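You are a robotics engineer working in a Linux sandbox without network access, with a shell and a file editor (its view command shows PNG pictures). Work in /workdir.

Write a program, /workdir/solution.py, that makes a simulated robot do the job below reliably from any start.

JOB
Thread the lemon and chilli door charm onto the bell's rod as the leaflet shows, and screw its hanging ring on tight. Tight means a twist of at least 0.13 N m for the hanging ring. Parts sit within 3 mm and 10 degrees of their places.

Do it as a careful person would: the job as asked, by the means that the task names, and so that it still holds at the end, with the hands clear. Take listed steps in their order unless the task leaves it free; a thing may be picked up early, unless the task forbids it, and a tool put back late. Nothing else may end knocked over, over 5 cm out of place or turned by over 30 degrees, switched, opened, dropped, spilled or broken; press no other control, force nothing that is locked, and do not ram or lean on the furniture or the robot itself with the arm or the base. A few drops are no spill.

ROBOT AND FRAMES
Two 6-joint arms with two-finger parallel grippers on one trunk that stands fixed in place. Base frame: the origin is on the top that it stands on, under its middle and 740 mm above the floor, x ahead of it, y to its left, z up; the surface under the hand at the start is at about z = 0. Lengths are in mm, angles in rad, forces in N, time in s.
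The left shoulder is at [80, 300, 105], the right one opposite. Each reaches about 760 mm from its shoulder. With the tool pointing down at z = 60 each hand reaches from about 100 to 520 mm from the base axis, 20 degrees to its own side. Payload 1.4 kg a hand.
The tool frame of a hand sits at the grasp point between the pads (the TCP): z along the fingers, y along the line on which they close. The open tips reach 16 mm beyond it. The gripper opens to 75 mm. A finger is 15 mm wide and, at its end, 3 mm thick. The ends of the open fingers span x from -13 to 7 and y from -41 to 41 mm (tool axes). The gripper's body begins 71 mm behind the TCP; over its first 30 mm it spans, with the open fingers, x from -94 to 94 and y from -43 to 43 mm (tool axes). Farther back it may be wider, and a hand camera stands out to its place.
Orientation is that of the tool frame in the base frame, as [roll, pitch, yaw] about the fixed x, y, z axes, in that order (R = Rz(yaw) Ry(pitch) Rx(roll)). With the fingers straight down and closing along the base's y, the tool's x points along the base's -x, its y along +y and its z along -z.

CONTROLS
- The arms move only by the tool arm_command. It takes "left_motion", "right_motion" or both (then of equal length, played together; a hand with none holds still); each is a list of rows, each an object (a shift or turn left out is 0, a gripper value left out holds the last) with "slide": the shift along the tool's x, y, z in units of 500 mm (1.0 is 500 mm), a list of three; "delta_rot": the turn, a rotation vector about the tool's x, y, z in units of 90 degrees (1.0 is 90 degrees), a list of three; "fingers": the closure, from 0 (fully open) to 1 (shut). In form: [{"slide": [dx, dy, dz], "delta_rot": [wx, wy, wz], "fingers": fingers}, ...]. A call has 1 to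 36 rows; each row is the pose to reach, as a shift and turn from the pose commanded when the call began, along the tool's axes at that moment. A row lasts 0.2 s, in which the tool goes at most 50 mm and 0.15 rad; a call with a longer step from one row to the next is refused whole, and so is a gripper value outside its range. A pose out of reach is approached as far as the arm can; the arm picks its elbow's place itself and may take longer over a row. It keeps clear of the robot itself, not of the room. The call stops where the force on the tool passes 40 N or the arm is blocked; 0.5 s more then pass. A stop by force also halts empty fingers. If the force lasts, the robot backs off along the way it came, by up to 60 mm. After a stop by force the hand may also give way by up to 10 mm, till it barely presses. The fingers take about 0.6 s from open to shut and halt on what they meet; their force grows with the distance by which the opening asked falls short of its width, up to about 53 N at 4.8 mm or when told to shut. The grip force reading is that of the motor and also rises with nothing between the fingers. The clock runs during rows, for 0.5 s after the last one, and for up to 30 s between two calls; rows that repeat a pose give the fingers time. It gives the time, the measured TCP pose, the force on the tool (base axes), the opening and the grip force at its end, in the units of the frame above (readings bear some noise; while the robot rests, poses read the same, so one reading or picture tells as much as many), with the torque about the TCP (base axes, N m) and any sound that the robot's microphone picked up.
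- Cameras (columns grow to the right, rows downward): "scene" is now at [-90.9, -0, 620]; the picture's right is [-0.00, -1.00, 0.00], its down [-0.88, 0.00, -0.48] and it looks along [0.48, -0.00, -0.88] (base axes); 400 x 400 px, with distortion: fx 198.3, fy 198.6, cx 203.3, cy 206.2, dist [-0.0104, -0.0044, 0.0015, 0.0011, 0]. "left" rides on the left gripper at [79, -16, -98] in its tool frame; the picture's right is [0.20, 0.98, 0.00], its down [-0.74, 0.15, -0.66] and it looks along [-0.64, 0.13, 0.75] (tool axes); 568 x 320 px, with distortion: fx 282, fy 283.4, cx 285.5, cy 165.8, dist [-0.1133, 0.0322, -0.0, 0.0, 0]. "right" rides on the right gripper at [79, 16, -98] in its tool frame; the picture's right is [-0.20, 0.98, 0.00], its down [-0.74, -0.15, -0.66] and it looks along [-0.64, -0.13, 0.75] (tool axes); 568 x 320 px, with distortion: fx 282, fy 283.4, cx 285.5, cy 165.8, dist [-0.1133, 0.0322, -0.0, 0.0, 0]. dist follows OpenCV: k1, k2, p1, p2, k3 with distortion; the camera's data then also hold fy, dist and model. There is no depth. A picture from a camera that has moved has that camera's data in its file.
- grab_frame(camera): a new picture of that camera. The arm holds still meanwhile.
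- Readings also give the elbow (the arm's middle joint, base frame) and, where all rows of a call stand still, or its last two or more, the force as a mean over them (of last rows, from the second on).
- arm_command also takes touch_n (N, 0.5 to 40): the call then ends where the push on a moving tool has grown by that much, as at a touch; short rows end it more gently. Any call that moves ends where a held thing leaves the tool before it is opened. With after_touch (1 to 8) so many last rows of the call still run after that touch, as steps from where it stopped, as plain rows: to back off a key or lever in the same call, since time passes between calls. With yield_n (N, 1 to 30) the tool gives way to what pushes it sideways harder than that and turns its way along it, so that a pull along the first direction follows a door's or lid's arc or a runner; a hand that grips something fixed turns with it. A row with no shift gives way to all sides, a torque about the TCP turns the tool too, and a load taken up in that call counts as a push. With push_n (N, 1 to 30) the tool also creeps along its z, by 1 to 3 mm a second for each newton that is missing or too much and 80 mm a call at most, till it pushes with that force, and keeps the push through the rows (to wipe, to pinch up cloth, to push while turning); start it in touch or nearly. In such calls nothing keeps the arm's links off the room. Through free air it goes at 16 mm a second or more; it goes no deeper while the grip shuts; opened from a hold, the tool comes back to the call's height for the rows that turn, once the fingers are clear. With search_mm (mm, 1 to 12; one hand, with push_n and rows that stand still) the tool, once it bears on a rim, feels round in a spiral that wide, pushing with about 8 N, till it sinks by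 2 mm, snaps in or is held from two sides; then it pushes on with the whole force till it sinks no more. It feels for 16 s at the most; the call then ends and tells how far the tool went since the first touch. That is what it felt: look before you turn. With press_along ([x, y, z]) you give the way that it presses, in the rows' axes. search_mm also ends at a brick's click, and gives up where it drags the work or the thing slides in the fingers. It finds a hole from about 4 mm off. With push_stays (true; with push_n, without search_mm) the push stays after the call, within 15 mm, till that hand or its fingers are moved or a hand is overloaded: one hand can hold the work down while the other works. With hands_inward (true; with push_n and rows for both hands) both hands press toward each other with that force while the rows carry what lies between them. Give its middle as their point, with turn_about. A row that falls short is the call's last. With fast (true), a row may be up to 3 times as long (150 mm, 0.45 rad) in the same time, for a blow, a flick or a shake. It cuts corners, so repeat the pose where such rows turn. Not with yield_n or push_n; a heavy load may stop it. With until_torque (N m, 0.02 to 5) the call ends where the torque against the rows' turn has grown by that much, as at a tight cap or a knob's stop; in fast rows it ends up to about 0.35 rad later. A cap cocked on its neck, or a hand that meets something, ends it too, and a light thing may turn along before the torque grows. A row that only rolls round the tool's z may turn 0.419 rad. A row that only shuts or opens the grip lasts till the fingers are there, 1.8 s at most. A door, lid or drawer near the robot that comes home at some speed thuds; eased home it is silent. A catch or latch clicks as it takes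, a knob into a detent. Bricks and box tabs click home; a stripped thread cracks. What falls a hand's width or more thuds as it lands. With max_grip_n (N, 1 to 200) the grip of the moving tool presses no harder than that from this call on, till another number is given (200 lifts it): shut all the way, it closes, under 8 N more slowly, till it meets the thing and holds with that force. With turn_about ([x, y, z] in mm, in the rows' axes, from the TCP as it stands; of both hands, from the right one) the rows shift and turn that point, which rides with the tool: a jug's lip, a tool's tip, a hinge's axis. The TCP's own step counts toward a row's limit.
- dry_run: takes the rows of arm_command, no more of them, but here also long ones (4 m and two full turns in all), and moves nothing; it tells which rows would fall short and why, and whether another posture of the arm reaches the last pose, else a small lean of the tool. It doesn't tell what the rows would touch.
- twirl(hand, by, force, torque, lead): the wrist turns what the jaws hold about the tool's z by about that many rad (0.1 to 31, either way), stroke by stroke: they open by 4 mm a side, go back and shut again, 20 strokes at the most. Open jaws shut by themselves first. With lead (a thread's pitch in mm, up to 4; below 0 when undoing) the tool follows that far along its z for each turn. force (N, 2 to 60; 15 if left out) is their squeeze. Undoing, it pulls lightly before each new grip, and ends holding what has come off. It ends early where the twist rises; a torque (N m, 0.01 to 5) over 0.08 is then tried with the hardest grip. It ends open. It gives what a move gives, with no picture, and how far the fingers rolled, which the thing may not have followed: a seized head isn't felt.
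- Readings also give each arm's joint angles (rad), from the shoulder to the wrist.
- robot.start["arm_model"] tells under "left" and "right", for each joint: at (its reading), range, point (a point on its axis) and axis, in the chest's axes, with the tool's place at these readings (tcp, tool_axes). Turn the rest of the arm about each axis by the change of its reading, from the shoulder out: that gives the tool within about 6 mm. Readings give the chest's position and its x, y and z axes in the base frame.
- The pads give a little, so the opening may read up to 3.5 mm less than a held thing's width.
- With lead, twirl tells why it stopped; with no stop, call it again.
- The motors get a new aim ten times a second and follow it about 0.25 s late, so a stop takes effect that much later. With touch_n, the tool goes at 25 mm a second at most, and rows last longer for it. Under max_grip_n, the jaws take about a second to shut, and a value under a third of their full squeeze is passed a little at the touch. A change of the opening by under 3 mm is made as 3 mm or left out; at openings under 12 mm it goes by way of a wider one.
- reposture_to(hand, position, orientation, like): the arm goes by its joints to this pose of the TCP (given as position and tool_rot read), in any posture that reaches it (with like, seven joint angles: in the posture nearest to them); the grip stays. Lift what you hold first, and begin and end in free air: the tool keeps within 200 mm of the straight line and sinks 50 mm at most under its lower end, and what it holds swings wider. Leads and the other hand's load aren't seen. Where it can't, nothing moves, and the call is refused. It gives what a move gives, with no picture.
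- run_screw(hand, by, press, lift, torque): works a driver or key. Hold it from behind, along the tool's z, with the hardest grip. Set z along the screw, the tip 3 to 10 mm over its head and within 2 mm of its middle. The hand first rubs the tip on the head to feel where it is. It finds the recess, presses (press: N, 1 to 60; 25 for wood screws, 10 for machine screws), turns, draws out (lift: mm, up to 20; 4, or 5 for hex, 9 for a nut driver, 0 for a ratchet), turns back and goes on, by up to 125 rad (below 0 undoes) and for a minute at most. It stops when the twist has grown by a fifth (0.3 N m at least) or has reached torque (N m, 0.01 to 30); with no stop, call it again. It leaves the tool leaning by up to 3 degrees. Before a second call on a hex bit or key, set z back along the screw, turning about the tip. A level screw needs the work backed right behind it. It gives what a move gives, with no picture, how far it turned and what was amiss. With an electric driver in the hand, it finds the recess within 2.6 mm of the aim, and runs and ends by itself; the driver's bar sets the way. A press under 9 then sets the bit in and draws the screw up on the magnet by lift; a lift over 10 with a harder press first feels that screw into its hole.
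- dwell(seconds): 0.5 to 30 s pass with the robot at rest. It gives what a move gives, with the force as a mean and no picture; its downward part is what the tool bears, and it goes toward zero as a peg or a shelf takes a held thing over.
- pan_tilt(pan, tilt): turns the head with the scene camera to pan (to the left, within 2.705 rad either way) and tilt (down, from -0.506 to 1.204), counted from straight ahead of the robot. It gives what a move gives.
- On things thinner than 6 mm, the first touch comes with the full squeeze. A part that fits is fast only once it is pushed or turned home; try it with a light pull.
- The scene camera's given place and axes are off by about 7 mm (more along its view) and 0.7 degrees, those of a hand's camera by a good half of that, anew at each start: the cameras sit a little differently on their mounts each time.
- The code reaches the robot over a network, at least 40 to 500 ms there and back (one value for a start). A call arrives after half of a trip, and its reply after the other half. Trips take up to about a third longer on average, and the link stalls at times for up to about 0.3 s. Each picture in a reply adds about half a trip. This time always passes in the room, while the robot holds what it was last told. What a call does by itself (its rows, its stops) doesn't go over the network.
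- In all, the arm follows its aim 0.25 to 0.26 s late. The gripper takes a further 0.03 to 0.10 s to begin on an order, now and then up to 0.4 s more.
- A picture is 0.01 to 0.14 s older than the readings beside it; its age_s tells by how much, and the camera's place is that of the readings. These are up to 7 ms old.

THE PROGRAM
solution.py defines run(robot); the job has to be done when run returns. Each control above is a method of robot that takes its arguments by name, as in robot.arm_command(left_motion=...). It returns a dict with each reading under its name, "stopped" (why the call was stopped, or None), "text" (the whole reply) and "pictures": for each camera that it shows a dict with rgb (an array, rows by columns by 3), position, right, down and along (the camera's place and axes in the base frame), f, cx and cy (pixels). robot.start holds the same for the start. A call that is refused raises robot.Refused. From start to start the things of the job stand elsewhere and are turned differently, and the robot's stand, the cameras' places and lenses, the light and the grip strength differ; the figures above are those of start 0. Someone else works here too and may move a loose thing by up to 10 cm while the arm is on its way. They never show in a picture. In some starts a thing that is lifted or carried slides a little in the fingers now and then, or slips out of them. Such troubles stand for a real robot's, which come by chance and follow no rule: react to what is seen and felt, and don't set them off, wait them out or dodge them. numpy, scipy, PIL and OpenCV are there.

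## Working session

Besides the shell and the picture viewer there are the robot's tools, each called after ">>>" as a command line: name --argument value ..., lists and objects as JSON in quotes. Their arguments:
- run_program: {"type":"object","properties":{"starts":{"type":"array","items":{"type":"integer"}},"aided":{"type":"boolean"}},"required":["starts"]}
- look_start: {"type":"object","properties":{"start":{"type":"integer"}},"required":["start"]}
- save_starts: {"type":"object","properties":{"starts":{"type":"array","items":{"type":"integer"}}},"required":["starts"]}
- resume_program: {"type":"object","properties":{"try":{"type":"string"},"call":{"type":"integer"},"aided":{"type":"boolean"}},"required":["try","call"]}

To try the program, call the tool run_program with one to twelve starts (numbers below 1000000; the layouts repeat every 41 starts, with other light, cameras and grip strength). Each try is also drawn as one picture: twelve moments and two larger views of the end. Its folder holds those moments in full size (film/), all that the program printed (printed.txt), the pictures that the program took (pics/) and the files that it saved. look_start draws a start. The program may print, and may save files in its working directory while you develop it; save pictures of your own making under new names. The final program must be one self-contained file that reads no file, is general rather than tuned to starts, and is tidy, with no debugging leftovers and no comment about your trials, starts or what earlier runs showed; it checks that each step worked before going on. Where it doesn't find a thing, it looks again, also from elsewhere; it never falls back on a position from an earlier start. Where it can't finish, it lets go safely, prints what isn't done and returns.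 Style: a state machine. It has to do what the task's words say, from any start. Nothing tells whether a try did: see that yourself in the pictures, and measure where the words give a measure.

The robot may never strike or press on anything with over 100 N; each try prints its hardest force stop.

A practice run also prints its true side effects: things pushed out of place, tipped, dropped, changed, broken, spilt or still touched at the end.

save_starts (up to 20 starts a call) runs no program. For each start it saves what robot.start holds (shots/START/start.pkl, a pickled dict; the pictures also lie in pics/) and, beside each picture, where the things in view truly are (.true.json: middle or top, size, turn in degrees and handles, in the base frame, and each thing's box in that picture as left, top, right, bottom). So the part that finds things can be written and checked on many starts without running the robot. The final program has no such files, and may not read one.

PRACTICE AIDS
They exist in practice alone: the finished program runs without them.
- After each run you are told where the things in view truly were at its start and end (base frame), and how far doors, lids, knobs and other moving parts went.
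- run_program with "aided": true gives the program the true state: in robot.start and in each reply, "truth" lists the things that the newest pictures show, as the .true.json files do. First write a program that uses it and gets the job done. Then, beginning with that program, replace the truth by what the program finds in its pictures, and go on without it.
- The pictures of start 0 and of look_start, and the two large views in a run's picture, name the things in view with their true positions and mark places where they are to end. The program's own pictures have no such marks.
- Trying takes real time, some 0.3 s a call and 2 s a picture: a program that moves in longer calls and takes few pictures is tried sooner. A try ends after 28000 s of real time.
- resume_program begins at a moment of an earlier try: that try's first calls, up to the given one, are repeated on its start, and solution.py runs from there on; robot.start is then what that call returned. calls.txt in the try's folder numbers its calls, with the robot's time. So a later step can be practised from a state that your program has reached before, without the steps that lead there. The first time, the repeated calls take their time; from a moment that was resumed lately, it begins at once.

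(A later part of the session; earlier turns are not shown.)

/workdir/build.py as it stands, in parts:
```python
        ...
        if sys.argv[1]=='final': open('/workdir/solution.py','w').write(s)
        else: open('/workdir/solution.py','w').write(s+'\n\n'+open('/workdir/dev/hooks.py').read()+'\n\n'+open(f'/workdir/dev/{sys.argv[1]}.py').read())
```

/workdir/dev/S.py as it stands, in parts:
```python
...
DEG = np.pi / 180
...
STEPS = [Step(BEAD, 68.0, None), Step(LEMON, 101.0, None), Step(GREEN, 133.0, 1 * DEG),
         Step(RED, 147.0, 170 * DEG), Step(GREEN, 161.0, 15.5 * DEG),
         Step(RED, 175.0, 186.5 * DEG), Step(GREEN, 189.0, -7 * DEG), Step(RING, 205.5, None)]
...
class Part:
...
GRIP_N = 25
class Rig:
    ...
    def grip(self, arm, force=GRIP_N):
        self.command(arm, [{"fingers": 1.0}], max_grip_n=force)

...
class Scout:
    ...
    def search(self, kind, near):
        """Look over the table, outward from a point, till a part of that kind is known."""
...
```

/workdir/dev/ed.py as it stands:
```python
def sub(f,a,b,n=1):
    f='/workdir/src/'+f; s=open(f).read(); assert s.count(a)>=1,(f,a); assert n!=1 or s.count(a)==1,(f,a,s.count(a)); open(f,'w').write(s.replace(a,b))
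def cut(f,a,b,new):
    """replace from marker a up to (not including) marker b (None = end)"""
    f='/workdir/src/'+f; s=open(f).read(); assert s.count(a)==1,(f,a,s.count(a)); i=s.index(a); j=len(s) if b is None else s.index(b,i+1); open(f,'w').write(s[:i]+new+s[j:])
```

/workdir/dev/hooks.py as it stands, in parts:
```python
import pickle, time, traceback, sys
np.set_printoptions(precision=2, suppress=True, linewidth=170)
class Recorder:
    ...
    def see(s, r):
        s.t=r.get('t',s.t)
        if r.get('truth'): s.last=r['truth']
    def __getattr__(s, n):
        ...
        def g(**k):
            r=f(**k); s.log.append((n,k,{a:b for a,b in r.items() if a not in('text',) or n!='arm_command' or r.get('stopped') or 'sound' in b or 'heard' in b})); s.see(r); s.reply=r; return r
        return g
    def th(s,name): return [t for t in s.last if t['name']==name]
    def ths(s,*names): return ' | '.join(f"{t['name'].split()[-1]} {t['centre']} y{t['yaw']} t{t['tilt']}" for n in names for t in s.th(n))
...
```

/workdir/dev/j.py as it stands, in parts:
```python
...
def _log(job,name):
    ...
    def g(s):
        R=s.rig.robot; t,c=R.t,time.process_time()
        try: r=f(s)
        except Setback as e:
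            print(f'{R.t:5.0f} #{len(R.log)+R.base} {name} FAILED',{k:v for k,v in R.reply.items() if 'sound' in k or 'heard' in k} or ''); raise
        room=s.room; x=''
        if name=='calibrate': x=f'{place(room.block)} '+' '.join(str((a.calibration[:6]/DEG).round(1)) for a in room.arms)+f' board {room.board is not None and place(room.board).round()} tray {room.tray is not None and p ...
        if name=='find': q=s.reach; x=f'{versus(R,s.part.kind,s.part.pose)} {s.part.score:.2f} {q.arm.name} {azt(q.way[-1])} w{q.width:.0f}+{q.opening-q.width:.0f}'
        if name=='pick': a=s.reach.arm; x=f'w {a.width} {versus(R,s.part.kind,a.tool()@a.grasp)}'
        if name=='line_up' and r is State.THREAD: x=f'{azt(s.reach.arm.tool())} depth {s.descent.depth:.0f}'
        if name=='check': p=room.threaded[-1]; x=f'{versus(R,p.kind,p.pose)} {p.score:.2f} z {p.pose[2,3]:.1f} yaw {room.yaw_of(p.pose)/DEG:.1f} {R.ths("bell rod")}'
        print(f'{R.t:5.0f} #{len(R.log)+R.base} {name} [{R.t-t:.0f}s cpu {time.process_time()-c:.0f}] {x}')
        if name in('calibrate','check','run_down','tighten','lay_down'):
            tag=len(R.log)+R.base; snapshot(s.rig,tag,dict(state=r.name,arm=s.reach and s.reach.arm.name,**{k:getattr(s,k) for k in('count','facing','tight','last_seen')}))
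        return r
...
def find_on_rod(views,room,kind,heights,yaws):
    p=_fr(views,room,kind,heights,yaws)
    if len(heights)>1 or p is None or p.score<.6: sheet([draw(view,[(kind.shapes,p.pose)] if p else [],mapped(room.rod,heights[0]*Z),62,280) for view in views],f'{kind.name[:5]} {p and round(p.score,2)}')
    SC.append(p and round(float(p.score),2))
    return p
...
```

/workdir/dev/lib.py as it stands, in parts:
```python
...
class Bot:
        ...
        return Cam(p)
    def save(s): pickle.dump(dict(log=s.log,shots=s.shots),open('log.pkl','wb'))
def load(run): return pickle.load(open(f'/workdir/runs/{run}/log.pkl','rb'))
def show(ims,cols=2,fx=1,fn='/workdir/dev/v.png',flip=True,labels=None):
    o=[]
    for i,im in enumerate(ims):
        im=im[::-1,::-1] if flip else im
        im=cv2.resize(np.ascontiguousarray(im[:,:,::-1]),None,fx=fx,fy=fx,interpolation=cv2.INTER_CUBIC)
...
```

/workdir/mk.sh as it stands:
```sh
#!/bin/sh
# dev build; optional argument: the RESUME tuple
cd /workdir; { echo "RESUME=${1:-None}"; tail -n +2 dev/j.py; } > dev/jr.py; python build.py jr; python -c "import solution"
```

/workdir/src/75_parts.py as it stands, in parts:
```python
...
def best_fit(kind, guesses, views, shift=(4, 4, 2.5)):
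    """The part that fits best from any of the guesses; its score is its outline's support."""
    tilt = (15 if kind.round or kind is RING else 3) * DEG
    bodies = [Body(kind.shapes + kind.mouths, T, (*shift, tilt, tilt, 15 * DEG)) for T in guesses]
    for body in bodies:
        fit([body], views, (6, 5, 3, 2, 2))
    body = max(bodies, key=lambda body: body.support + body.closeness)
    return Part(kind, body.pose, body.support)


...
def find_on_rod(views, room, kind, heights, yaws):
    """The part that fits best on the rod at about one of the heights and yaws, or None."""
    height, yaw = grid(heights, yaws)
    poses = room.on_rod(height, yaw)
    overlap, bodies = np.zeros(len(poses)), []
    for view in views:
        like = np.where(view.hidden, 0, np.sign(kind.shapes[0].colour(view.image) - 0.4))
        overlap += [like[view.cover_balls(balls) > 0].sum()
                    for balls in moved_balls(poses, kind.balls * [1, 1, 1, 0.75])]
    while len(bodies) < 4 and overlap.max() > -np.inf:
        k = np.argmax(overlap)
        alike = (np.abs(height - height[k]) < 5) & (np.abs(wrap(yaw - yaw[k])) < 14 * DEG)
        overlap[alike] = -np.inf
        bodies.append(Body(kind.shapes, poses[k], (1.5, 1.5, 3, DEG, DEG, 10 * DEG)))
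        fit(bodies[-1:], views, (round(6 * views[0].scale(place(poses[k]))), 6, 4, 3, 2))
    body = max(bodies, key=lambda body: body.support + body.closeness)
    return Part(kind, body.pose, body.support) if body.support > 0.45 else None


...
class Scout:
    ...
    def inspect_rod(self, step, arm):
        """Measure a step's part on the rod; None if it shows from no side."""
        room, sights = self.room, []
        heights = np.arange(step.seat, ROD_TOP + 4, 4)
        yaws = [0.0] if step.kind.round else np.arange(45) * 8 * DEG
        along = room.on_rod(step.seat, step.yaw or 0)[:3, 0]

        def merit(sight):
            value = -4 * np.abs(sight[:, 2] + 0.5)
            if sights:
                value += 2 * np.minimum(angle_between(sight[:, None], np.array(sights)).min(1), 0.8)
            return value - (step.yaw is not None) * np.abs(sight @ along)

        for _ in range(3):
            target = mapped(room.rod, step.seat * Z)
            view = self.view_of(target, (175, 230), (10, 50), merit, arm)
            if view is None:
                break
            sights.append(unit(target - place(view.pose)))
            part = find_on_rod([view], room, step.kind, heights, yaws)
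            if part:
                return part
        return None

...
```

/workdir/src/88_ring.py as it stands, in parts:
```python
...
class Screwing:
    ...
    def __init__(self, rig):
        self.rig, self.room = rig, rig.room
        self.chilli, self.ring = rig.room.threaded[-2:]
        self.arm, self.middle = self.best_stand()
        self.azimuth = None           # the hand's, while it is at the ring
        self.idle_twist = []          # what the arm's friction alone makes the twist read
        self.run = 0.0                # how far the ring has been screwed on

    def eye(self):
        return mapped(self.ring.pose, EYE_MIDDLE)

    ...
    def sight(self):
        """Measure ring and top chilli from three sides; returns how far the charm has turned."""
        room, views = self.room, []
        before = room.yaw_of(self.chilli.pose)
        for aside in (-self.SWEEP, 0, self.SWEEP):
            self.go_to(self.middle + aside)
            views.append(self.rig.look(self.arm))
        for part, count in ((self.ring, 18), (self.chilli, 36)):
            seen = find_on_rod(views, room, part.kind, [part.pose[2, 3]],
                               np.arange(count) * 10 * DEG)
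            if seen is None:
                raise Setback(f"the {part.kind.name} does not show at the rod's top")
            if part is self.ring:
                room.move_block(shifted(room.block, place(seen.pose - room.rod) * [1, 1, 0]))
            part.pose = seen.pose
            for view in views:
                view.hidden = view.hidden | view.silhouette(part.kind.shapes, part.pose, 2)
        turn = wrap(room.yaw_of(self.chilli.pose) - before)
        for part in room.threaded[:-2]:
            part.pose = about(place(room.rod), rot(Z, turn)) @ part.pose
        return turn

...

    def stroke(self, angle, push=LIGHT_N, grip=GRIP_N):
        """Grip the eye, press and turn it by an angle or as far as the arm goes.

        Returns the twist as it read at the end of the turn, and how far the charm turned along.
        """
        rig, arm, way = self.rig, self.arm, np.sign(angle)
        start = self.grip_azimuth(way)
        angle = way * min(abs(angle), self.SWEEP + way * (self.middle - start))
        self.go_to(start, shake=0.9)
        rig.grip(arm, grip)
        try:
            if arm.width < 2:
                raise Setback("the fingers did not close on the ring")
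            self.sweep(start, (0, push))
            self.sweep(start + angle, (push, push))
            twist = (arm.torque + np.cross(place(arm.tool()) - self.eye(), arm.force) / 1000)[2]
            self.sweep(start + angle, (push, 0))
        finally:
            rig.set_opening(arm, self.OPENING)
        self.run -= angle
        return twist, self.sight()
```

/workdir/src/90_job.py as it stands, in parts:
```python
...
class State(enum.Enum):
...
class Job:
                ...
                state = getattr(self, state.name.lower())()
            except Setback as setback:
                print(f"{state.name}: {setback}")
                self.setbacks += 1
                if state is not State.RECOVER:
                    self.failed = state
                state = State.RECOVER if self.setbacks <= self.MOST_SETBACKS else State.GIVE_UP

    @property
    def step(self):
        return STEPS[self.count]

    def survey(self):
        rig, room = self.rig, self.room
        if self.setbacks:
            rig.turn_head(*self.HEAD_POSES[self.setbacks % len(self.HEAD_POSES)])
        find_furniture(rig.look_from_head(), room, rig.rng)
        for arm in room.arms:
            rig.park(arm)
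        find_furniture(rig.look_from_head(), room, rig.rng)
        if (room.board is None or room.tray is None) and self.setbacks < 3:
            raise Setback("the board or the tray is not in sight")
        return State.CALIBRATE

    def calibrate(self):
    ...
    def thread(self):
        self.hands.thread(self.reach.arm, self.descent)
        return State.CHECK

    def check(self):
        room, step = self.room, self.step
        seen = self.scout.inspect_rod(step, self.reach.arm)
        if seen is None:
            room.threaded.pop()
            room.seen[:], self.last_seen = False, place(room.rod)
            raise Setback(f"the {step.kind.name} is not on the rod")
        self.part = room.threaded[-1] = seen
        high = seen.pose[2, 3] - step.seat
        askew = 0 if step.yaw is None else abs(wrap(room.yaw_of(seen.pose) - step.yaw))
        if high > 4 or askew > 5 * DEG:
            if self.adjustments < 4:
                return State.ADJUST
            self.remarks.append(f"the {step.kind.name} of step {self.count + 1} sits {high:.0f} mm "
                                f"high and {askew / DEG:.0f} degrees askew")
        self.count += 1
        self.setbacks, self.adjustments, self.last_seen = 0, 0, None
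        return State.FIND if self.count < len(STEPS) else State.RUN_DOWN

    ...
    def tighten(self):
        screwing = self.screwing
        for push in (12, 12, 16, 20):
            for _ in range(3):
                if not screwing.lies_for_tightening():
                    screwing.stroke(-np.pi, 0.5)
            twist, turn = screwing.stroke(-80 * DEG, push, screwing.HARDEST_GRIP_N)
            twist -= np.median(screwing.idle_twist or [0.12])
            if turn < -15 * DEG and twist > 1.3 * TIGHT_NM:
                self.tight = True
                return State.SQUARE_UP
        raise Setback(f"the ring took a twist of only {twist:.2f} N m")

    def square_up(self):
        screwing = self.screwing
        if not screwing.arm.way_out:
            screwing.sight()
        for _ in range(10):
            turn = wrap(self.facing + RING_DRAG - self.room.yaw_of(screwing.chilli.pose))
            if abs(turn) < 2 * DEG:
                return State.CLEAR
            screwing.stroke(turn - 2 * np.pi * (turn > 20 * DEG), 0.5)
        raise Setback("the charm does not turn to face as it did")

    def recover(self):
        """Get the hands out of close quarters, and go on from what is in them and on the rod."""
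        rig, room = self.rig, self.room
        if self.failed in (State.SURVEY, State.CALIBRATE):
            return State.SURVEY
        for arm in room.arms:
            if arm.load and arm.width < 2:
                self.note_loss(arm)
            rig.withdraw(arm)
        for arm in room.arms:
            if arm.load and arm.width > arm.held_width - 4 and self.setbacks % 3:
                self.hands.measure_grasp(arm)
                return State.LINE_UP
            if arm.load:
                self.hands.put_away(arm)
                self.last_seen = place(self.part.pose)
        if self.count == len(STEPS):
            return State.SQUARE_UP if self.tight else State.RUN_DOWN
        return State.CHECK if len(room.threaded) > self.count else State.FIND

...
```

>>> resume_program --try "028_start60" --call 495 --aided true

```text
start 60: the program ran to its end; ended at 2106 s after 542 calls; force stops 0; side effects: none; picture: runs/030_start60/film.png
truly, at the start (base frame, mm): coal bead middle [265.0, 179.0, 18.0], turned 81.0 degrees; resin lemon middle [310.0, 270.0, 35.0], turned -99.0 degrees; resin chilli middle [192.0, -158.0, 11.0], turned -84.0 degrees; resin chilli middle [321.0, -159.0, 11.0], turned -95.0 degrees; resin chilli middle [231.0, -161.0, 11.0], turned 86.0 degrees; resin chilli middle [278.0, -159.0, 11.0], turned -86.0 degrees; resin chilli middle [360.0, -161.0, 11.0], turned 94.0 degrees; hanging ring middle [230.0, 296.0, 16.0], turned 89.0 degrees; lemon board middle [241.0, 250.0, 12.0], turned -95.0 degrees; chilli tray middle [276.0, -160.0, 6.0], turned -90.0 degrees; charm leaflet middle [550.0, 106.0, 133.0], turned -93.0 degrees; bell rod middle [236.0, 40.0, 114.0], turned -90.0 degrees; threading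 block middle [236.0, 40.0, 14.0], turned -90.0 degrees
truly, at the end (base frame, mm): resin lemon middle [238.0, 37.0, 101.0], turned -96.0 degrees; resin chilli middle [241.0, 33.0, 133.0], turned -83.0 degrees; resin chilli middle [236.0, 40.0, 175.0], turned 102.0 degrees; resin chilli middle [241.0, 34.0, 161.0], turned -68.0 degrees; resin chilli middle [237.0, 40.0, 147.0], turned 87.0 degrees; resin chilli middle [240.0, 33.0, 189.0], turned -90.0 degrees; hanging ring middle [238.0, 37.0, 217.0], turned -71.0 degrees; lemon board middle [241.0, 250.0, 12.0], turned -95.0 degrees; chilli tray middle [276.0, -160.0, 6.0], turned -90.0 degrees
169, 21, 177, 6] 10.0
   = stroke [-3.14  0.5  25.  ] twist 0.07 w ['az41', 4.8, 4.8, 4.8] 
   ring 196.9 gap -0.4 yaw -65 xy [240.3  35. ] chilli -82 turn -82 [0.93, 0.53] | 196.0 -65.0 0 [-84, 109, -62, 94, -76] -73.0
   = stroke [-3.14  0.5  25.  ] twist 0.15 w ['az46', 28.3, 28.1, 28.1] 
   ring 197.1 gap -0.3 yaw 107 xy [240.   34.5] chilli -91 turn -8 [0.9, 0.47] | 196.0 -73.0 0 [-91, 101, -69, 86, -84] -80.0
   = stroke [-3.14  0.5  25.  ] twist 0.12 w ['az-37', 28.3, 28.3, 28.3] 
   ring 196.8 gap 0.1 yaw 18 xy [240.1  35.5] chilli -178 turn -87 [0.9, 0.52] | 196.0 -162.0 0 [180, 12, -159, -3, -173] -170.0
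   = stroke [-3.14  0.5  25.  ] twist 0.24 w ['az45', 4.8, 4.8, 4.8] 
   = stroke [-3.14  0.5  25.  ] twist None w ['az46', 28.3, 5.0] 
SQUARE_UP: the stroke was stopped: stopped in row 19 (right hand): the held thing left the tool; the commanded pose is now the measured one
 1961 #949 recover [6s cpu 0] 
   ring 197.0 gap 0.3 yaw -72 xy [240.5  35. ] chilli 90 turn -91 [0.94, 0.54] | 196.0 108.0 0 [89, -79, 111, -93, 96] 100.0
   = stroke [-3.14  0.5  25.  ] twist 0.08 w ['az46', 28.3, 28.3, 28.3] 
   ring 196.9 gap 0.2 yaw 18 xy [240.8  34.4] chilli -0 turn -90 [0.91, 0.48] | 196.0 18.0 0 [-1, -169, 21, 176, 6] 10.0
   = stroke [-3.14  0.5  25.  ] twist 0.21 w ['az46', 4.8, 4.8, 4.8] 
   ring 197.0 gap 0.0 yaw -72 xy [240.7  34.4] chilli -91 turn -91 [0.91, 0.48] | 196.0 -72.0 0 [-91, 101, -69, 86, -84] -80.0
   = stroke [-3.14  0.5  25.  ] twist 0.16 w ['az46', 28.3, 28.3, 28.3] 
   ring 196.9 gap 0.6 yaw 17 xy [241.5  34.8] chilli -178 turn -88 [0.91, 0.5] | 196.0 -163.0 0 [179, 11, -160, -4, -174] -171.0
   = stroke [-3.14  0.5  25.  ] twist 0.16 w ['az46', 4.8, 4.8, 4.8] 
   ring 197.0 gap 0.3 yaw 109 xy [240.8  34.5] chilli 92 turn -90 [0.92, 0.57] | 196.0 109.0 0 [91, -77, 112, -92, 98] 101.0
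   = stroke [-3.14  0.5  25.  ] twist 0.17 w ['az45', 28.3, 28.3, 28.3] 
   ring 196.9 gap -0.2 yaw 18 xy [240.9  34.9] chilli -0 turn -92 [0.9, 0.51] | 196.0 18.0 0 [-1, -169, 21, 176, 6] 10.0
   = stroke [-3.14  0.5  25.  ] twist 0.12 w ['az47', 4.8, 4.8, 4.8] 
   ring 197.1 gap -0.0 yaw 108 xy [241.1  34.3] chilli -0 turn None [0.91, None] | 196.0 -71.0 0 [-90, 102, -68, 87, -83] -79.0
   = stroke [-3.14  0.5  25.  ] twist None w ['az46', 28.3, 28.3, 28.3] 
SQUARE_UP: the green chilli does not show at the rod's top
 2097 #1035 give_up [0s cpu 0] 
Not done: the charm is turned askew
 2106 #1037 clear [9s cpu 0] 
calls 542 t 2105.8 real 1375 cpu 33
```

```bash
cd /workdir; grep -v '^   ring' runs/030_start60/printed.txt | grep -v "4\.[0-9], 4\.[0-9], 4\.[0-9]\|5.0, 5.0, 5.0\|recover\|FAILED" | cut -c1-110; grep '^   ring' runs/030_start60/printed.txt | awk '{print $NF}' | tr '\n' ' '; ls runs/030_start60
```

```text
   = stroke [-3.14  0.5 ] twist -0.24 w ['az46', 28.3, 14.1, 5.2] 
   = stroke [-3.14  0.5 ] twist 0.05 w ['az42', 28.6, 27.1, 27.1] 
   = stroke [ -1.4  12.  200. ] twist 0.12 w ['az-25', 27.9, 27.9, 27.9] 
TIGHTEN: the green chilli does not show at the rod's top
RUN_DOWN: the green chilli does not show at the rod's top
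RUN_DOWN: the green chilli does not show at the rod's top
RUN_DOWN: the green chilli does not show at the rod's top
   = stroke [-3.14] twist None w ['az45', 28.3, 5.9] 
RUN_DOWN: the stroke was stopped: stopped in row 15 (right hand): the held thing left the tool; the commanded 
   = stroke [-3.14] twist None w ['az43', 28.6, 8.2] 
RUN_DOWN: the stroke was stopped: stopped in row 18 (right hand): the held thing left the tool; the commanded 
   = stroke [-3.14] twist -0.04 w ['az7', 28.3, 16.4, 5.0] 
   = stroke [-3.14] twist None w ['az42', 28.6, 12.8, 4.6] 
RUN_DOWN: the stroke was stopped: stopped in row 2 (right hand): the held thing left the tool; the commanded p
   = stroke [-3.14] twist 0.02 w ['az43', 28.6, 13.7, 13.7] 
 1544 #691 run_down [26s cpu 1] 
   = stroke [-3.14  0.5 ] twist 0.13 w ['az20', 28.3, 28.3, 28.3] 
 1582 #715 tighten [38s cpu 2] 
   = stroke [-3.14  0.5  25.  ] twist 0.0 w ['az45', 28.3, 26.0, 19.9] 
   = stroke [-3.14  0.5  25.  ] twist 0.14 w ['az11', 28.3, 28.3, 28.3] 
   = stroke [-3.14  0.5  25.  ] twist 0.05 w ['az46', 28.3, 15.5, 5.2] 
   = stroke [-3.14  0.5  25.  ] twist -0.11 w ['az42', 28.3, 23.1, 10.5] 
   = stroke [-3.14  0.5  25.  ] twist 0.11 w ['az37', 28.3, 28.3, 28.3] 
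   = stroke [-3.14  0.5  25.  ] twist 0.09 w ['az-38', 28.3, 28.3, 28.3] 
   = stroke [ -3.14   0.5  200.  ] twist 0.12 w ['az46', 27.9, 27.9, 27.9] 
   = stroke [ -3.14   0.5  200.  ] twist 0.2 w ['az46', 27.9, 27.9, 27.9] 
SQUARE_UP: the green chilli does not show at the rod's top
   = stroke [-3.14  0.5  25.  ] twist None w ['az46', 28.3, 22.3, 5.2] 
SQUARE_UP: the stroke was stopped: stopped in row 1 (right hand): the held thing left the tool; the commanded 
   = stroke [-3.14  0.5  25.  ] twist 0.22 w ['az46', 28.3, 28.3, 28.3] 
   = stroke [-3.14  0.5  25.  ] twist 0.15 w ['az46', 28.3, 28.1, 28.1] 
   = stroke [-3.14  0.5  25.  ] twist 0.12 w ['az-37', 28.3, 28.3, 28.3] 
   = stroke [-3.14  0.5  25.  ] twist None w ['az46', 28.3, 5.0] 
SQUARE_UP: the stroke was stopped: stopped in row 19 (right hand): the held thing left the tool; the commanded
   = stroke [-3.14  0.5  25.  ] twist 0.08 w ['az46', 28.3, 28.3, 28.3] 
   = stroke [-3.14  0.5  25.  ] twist 0.16 w ['az46', 28.3, 28.3, 28.3] 
   = stroke [-3.14  0.5  25.  ] twist 0.17 w ['az45', 28.3, 28.3, 28.3] 
   = stroke [-3.14  0.5  25.  ] twist None w ['az46', 28.3, 28.3, 28.3] 
SQUARE_UP: the green chilli does not show at the rod's top
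 2097 #1035 give_up [0s cpu 0] 
Not done: the charm is turned askew
 2106 #1037 clear [9s cpu 0] 
calls 542 t 2105.8 real 1375 cpu 33
-141.0 173.0 160.0 156.0 89.0 72.0 21.0 21.0 21.0 21.0 8.0 8.0 6.0 -30.0 4.0 6.0 -18.0 -77.0 -154.0 -170.0 156.0 103.0 10.0 7.0 1.0 -74.0 -81.0 -170.0 100.0 11.0 -79.0 -170.0 96.0 10.0 -73.0 -80.0 -170.0 100.0 10.0 -80.0 -171.0 101.0 10.0 -79.0 calls.txt
film
film.png
log.pkl
pics
printed.txt
sheet0.png
sheet1.png
sheet2.png
sheet3.png
sheet4.png
sheet5.png
solution.py
state_691.pkl
state_715.pkl
```

View /workdir/runs/029_start60/sheet1.png

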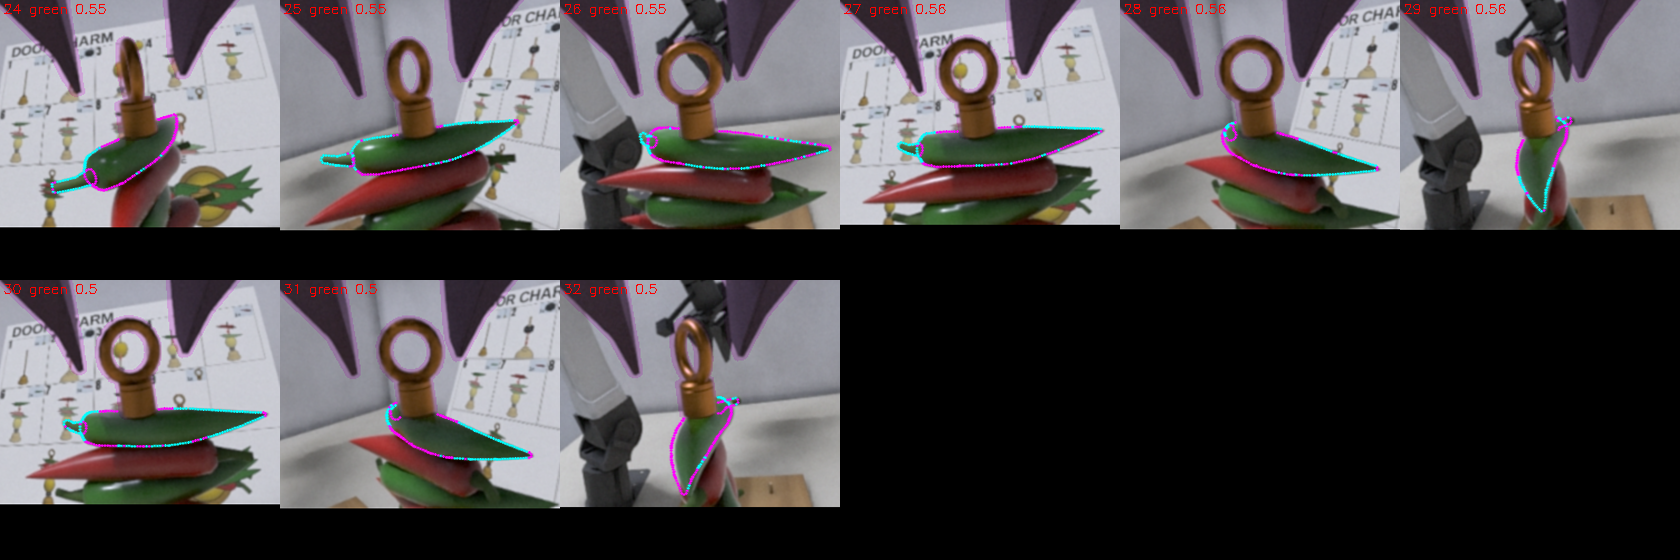

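```bash
cd /workdir/dev; cat > e1.py <<'EOF'
from ed import *
f='88_ring.py'
sub(f,'def stroke(self, angle, push=LIGHT_N, grip=GRIP_N):','def stroke(self, angle, push=LIGHT_N):')
sub(f,'rig.grip(arm, grip)','rig.grip(arm, self.HARDEST_GRIP_N)')
sub('90_job.py',', push, screwing.HARDEST_GRIP_N)',', push)')
sub('75_parts.py','''    """The part that fits best on the rod at about one of the heights and yaws, or None."""''','''    """The part that fits best on the rod at about one of the heights and yaws."""''')
sub('75_parts.py','return Part(kind, body.pose, body.support) if body.support > 0.45 else None','return Part(kind, body.pose, body.support)')
sub('75_parts.py','''yaws)
            if part:
''','''yaws)
            if part.score > 0.45:
''')
sub(f,'if seen is None:','if seen.score < (0.5 if part is self.ring else 0.3):')
s=open('j.py').read()
s=s.replace("p.score<.6","p.score<.42")
open('j.py','w').write(s)
EOF
python e1.py; cat > x.py <<'EOF'
N=[0]
def sq():
    s=job.screwing
    if not s.arm.way_out: s.sight()
    while N[0]<20: N[0]+=1; s.stroke(-np.pi,.5)
    return State.CLEAR
job.square_up=sq
EOF
cd ..; ./mk.sh "('028_start60',495,495)"
```

```text
(no output)
```

>>> resume_program --try "028_start60" --call 495 --aided true

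```text
start 60: the program ran to its end; ended at 1728 s after 335 calls; force stops 0; side effects: none; picture: runs/031_start60/film.png
truly, at the start (base frame, mm): coal bead middle [265.0, 179.0, 18.0], turned 81.0 degrees; resin lemon middle [310.0, 270.0, 35.0], turned -99.0 degrees; resin chilli middle [192.0, -158.0, 11.0], turned -84.0 degrees; resin chilli middle [321.0, -159.0, 11.0], turned -95.0 degrees; resin chilli middle [231.0, -161.0, 11.0], turned 86.0 degrees; resin chilli middle [278.0, -159.0, 11.0], turned -86.0 degrees; resin chilli middle [360.0, -161.0, 11.0], turned 94.0 degrees; hanging ring middle [230.0, 296.0, 16.0], turned 89.0 degrees; lemon board middle [241.0, 250.0, 12.0], turned -95.0 degrees; chilli tray middle [276.0, -160.0, 6.0], turned -90.0 degrees; charm leaflet middle [550.0, 106.0, 133.0], turned -93.0 degrees; bell rod middle [236.0, 40.0, 114.0], turned -90.0 degrees; threading block middle [236.0, 40.0, 14.0], turned -90.0 degrees
truly, at the end (base frame, mm): resin lemon middle [237.0, 41.0, 101.0], turned -93.0 degrees; resin chilli middle [239.0, 37.0, 133.0], turned -80.0 degrees; resin chilli middle [234.0, 44.0, 175.0], turned 105.0 degrees; resin chilli middle [240.0, 38.0, 161.0], turned -65.0 degrees; resin chilli middle [235.0, 44.0, 147.0], turned 90.0 degrees; resin chilli middle [239.0, 37.0, 189.0], turned -87.0 degrees; hanging ring middle [236.0, 41.0, 217.0], turned -71.0 degrees; lemon board middle [241.0, 250.0, 12.0], turned -95.0 degrees; chilli tray middle [276.0, -160.0, 6.0], turned -90.0 degrees
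 0 [-88, 104, -66, 90, -81] -77.0
   = stroke [-3.14  0.5 ] twist 0.13 w ['az47', 27.9, 27.9, 27.9] 
   ring 196.9 gap 0.3 yaw 19 xy [240.6  38.1] chilli -175 turn -86 [0.89, 0.55] | 196.0 -161.0 0 [-178, 15, -156, 0, -170] -167.0
   = stroke [-3.14  0.5 ] twist 0.28 w ['az46', 4.6, 4.6, 4.6] 
   ring 197.3 gap 0.5 yaw -72 xy [239.6  38.3] chilli 93 turn -92 [0.91, 0.56] | 196.0 108.0 0 [92, -76, 114, -91, 99] 103.0
   = stroke [-3.14  0.5 ] twist 0.16 w ['az47', 27.9, 27.9, 27.9] 
   ring 196.9 gap 0.0 yaw 18 xy [240.1  38.2] chilli 2 turn -91 [0.9, 0.48] | 196.0 18.0 0 [2, -166, 24, 179, 9] 13.0
   = stroke [-3.14  0.5 ] twist 0.13 w ['az46', 4.4, 4.4, 4.4] 
   ring 197.2 gap 0.2 yaw -72 xy [239.2  38.4] chilli -87 turn -89 [0.91, 0.57] | 196.0 -72.0 0 [-88, 104, -66, 90, -80] -77.0
   = stroke [-3.14  0.5 ] twist 0.16 w ['az46', 27.9, 27.9, 27.9] 
   ring 196.9 gap 0.4 yaw 18 xy [240.3  38.5] chilli -175 turn -88 [0.9, 0.55] | 196.0 -162.0 0 [-178, 14, -156, 0, -171] -167.0
   = stroke [-3.14  0.5 ] twist 0.21 w ['az46', 4.6, 4.6, 4.6] 
   ring 197.3 gap 0.4 yaw -72 xy [239.8  38.2] chilli 93 turn -92 [0.91, 0.58] | 196.0 108.0 0 [92, -76, 114, -91, 99] 103.0
   = stroke [-3.14  0.5 ] twist 0.2 w ['az46', 27.9, 27.9, 27.9] 
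   ring 196.9 gap -0.1 yaw 19 xy [239.7  38.8] chilli 4 turn -89 [0.9, 0.48] | 196.0 19.0 0 [3, -165, 25, -180, 10] 14.0
   = stroke [-3.14  0.5 ] twist 0.27 w ['az46', 4.6, 4.6, 4.6] 
   ring 197.2 gap 0.1 yaw 108 xy [239.5  38.2] chilli -87 turn -90 [0.92, 0.58] | 196.0 -72.0 0 [-88, 105, -66, 90, -80] -77.0
   = stroke [-3.14  0.5 ] twist 0.21 w ['az47', 28.1, 28.1, 28.1] 
   ring 196.7 gap 0.3 yaw 20 xy [239.7  38.5] chilli -173 turn -86 [0.92, 0.52] | 196.0 -160.0 0 [-176, 16, -154, 1, -169] -165.0
   = stroke [-3.14  0.5 ] twist 0.3 w ['az46', 4.6, 4.8, 4.6] 
   ring 197.0 gap 0.3 yaw -72 xy [239.6  38.4] chilli 93 turn -94 [0.92, 0.6] | 196.0 108.0 0 [92, -75, 114, -90, 100] 103.0
   = stroke [-3.14  0.5 ] twist 0.15 w ['az48', 27.9, 27.9, 27.9] 
   ring 196.9 gap -0.2 yaw 18 xy [240.1  38. ] chilli 4 turn -90 [0.89, 0.47] | 196.0 19.0 0 [3, -165, 25, -180, 10] 14.0
   = stroke [-3.14  0.5 ] twist 0.31 w ['az46', 4.4, 4.4, 4.4] 
   ring 197.2 gap 0.2 yaw -72 xy [239.4  38.2] chilli -86 turn -90 [0.93, 0.58] | 196.0 -71.0 0 [-87, 105, -65, 90, -80] -76.0
   = stroke [-3.14  0.5 ] twist 0.15 w ['az47', 27.9, 27.9, 27.9] 
The charm is threaded and its ring is tight.
 1728 #830 clear [9s cpu 0] 
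calls 335 t 1727.8 real 840 cpu 18
```

```bash
cd /workdir; grep -v '^   ring' runs/031_start60/printed.txt | grep -v "recover\|FAILED" | cut -c1-100; grep '^   ring' runs/031_start60/printed.txt | awk '{print $NF}' | tr '\n' ' '
```

```text
   = stroke [-1.4 12. ] twist 0.26 w ['az47', 4.6, 4.6, 4.6] 
   = stroke [-3.14  0.5 ] twist 0.13 w ['az-31', 4.6, 4.6, 4.6] 
   = stroke [-3.14  0.5 ] twist 0.14 w ['az45', 27.9, 27.9, 27.9] 
   = stroke [-1.4 12. ] twist 0.25 w ['az47', 4.4, 4.6, 4.4] 
   = stroke [-3.14  0.5 ] twist 0.17 w ['az-32', 4.6, 4.6, 4.6] 
   = stroke [-3.14  0.5 ] twist 0.18 w ['az45', 27.9, 27.9, 27.9] 
   = stroke [-1.4 16. ] twist 0.46 w ['az46', 4.4, 4.6, 4.4] 
 1363 #588 tighten [130s cpu 4] 
   = stroke [-3.14  0.5 ] twist 0.12 w ['az-32', 4.6, 4.6, 4.6] 
   = stroke [-3.14  0.5 ] twist 0.1 w ['az45', 27.9, 27.9, 27.9] 
   = stroke [-3.14  0.5 ] twist 0.16 w ['az46', 4.6, 4.6, 4.6] 
   = stroke [-3.14  0.5 ] twist 0.12 w ['az46', 28.1, 28.1, 28.1] 
   = stroke [-3.14  0.5 ] twist 0.22 w ['az46', 4.4, 4.4, 4.4] 
   = stroke [-3.14  0.5 ] twist 0.17 w ['az46', 27.9, 27.9, 27.9] 
   = stroke [-3.14  0.5 ] twist 0.25 w ['az46', 4.6, 4.6, 4.6] 
   = stroke [-3.14  0.5 ] twist 0.13 w ['az47', 27.9, 27.9, 27.9] 
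   = stroke [-3.14  0.5 ] twist 0.28 w ['az46', 4.6, 4.6, 4.6] 
   = stroke [-3.14  0.5 ] twist 0.16 w ['az47', 27.9, 27.9, 27.9] 
   = stroke [-3.14  0.5 ] twist 0.13 w ['az46', 4.4, 4.4, 4.4] 
   = stroke [-3.14  0.5 ] twist 0.16 w ['az46', 27.9, 27.9, 27.9] 
   = stroke [-3.14  0.5 ] twist 0.21 w ['az46', 4.6, 4.6, 4.6] 
   = stroke [-3.14  0.5 ] twist 0.2 w ['az46', 27.9, 27.9, 27.9] 
   = stroke [-3.14  0.5 ] twist 0.27 w ['az46', 4.6, 4.6, 4.6] 
   = stroke [-3.14  0.5 ] twist 0.21 w ['az47', 28.1, 28.1, 28.1] 
   = stroke [-3.14  0.5 ] twist 0.3 w ['az46', 4.6, 4.8, 4.6] 
   = stroke [-3.14  0.5 ] twist 0.15 w ['az48', 27.9, 27.9, 27.9] 
   = stroke [-3.14  0.5 ] twist 0.31 w ['az46', 4.4, 4.4, 4.4] 
   = stroke [-3.14  0.5 ] twist 0.15 w ['az47', 27.9, 27.9, 27.9] 
The charm is threaded and its ring is tight.
 1728 #830 clear [9s cpu 0] 
calls 335 t 1727.8 real 840 cpu 18
-141.0 174.0 161.0 72.0 4.0 -8.0 -97.0 -157.0 -169.0 102.0 12.0 -77.0 -167.0 103.0 13.0 -77.0 -167.0 103.0 13.0 -77.0 -167.0 103.0 14.0 -77.0 -165.0 103.0 14.0 -76.0 
```

```bash
cd /workdir/dev; rm x.py; cat > e1.py <<'EOF'
from ed import *
f='88_ring.py'
sub(f,'''        self.chilli, self.ring = rig.room.threaded[-2:]
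''','')
sub(f,'''    def eye(self):''','''    @property
    def ring(self):
        return self.room.threaded[-1]

    @property
    def chilli(self):
        return self.room.threaded[-2]

    def eye(self):''')
f='90_job.py'
sub(f,'(12, 12, 16, 20)','(15, 18, 20)')
sub(f,'stroke(-80 * DEG, push)','stroke(-np.pi, push)')
sub(f,'''        for _ in range(10):
            turn''','''        for strokes in range(10):
            turn''')
sub(f,'if abs(turn) < 2 * DEG:','if abs(turn) < (2 + strokes / 4) * DEG:')
sub(f,'''        self.setbacks, self.adjustments, self.last_seen = 0, 0, None
''','''        self.adjustments, self.last_seen = 0, None
        if self.screwing is None:
            self.setbacks = 0
''')
sub(f,'''        if self.count == len(STEPS):
            return State.SQUARE_UP if self.tight else State.RUN_DOWN
''','''        if self.tight:
            return State.SQUARE_UP
        self.count = min(self.count, len(STEPS) - 1)
''')
sub(f,'''        self.hands.thread(self.reach.arm, self.descent)
''','''        self.hands.thread(self.reach.arm, self.descent)
        if self.screwing:
            self.screwing.run = 0.0
''')
s=open('j.py').read()
s=s.replace("""{name} FAILED',""","""{name} FAILED',*[f'{a.name[0]} w{a.width} F{a.force} q{a.q}' for a in s.rig.arms if s.rig.stop and a.name in s.rig.stop],""")
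open('j.py','w').write(s)
s=open('hooks.py').read()
s=s.replace("    def save(s): pickle","""    def save(s):
        for n,k,x in s.log:
            for p in (x.get('pictures') or {}).values():
                if n=='grab_frame' and p['rgb'].ndim==3: p['rgb']=cv2.imencode('.jpg',p['rgb'],[cv2.IMWRITE_JPEG_QUALITY,98,cv2.IMWRITE_JPEG_SAMPLING_FACTOR,cv2.IMWRITE_JPEG_SAMPLING_FACTOR_444])[1]
            if n!='grab_frame': x.pop('pictures',None)
        pickle""")
s=s.replace("s.see(r); s.reply=r; return r","s.see(r); s.reply=r\n            if re.search('thud|crack|click|heard|sound',r.get('text','')): print('   HEARD',len(s.log)+s.base,re.findall('.{0,40}(?:thud|crack|click|heard|sound).{0,40}',r['text'])[:1])\n            return r").replace("import pickle,","import re, pickle,")
open('hooks.py','w').write(s)
EOF
python e1.py; grep -n "def load" -A4 lib.py; cd ..; ./mk.sh; rm -rf runs/03[01]*/pics runs/0[0-2]*/log.pkl.none
```

```text
62:def load(run): return pickle.load(open(f'/workdir/runs/{run}/log.pkl','rb'))
63-def show(ims,cols=2,fx=1,fn='/workdir/dev/v.png',flip=True,labels=None):
64-    o=[]
65-    for i,im in enumerate(ims):
66-        im=im[::-1,::-1] if flip else im
```

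```bash
cd /workdir/dev; python - <<'EOF'
s=open('lib.py').read()
s=s.replace("def load(run): return pickle.load(open(f'/workdir/runs/{run}/log.pkl','rb'))","""def load(run):
    L=pickle.load(open(f'/workdir/runs/{run}/log.pkl','rb'))
    for n,k,x in L['log']:
        for p in (x.get('pictures') or {}).values():
            if p['rgb'].ndim<3: p['rgb']=cv2.imdecode(p['rgb'],1)
    return L""")
open('lib.py','w').write(s)
EOF
cat > sm.py <<'EOF'
"""summary of runs: setbacks with the line before, and the end"""
import sys,glob,re
for d in sorted(glob.glob(f'/workdir/runs/{sys.argv[1]}_start*'),key=lambda d:int(d.split('start')[1])):
    k=int(d.split('start')[1])
    if len(sys.argv)>2 and str(k) not in sys.argv[2:]: continue
    L=open(d+'/printed.txt').read().splitlines(); print('==',k,'layout',k%41,'lay_downs',sum(' lay_down [' in l for l in L),'adjusts',sum(' adjust' in l for l in L),L[-1] if L else ''); last=None; n=0
    for i,l in enumerate(L):
        if re.match('[A-Z_]+: |Not done|Traceback|[A-Za-z]*Error|   HEARD',l):
            if l==last: n+=1; continue
            if n: print('     x',n+1); n=0
            if not l.startswith('Not done: step') or not last.startswith('Not done: step'): print('  ',(L[i-1].split()+['',''])[1] if 'FAILED' in L[i-1] else '',l[:130])
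            last=l
    if n: print('     x',n+1)
EOF
```

```text
(no output)
```

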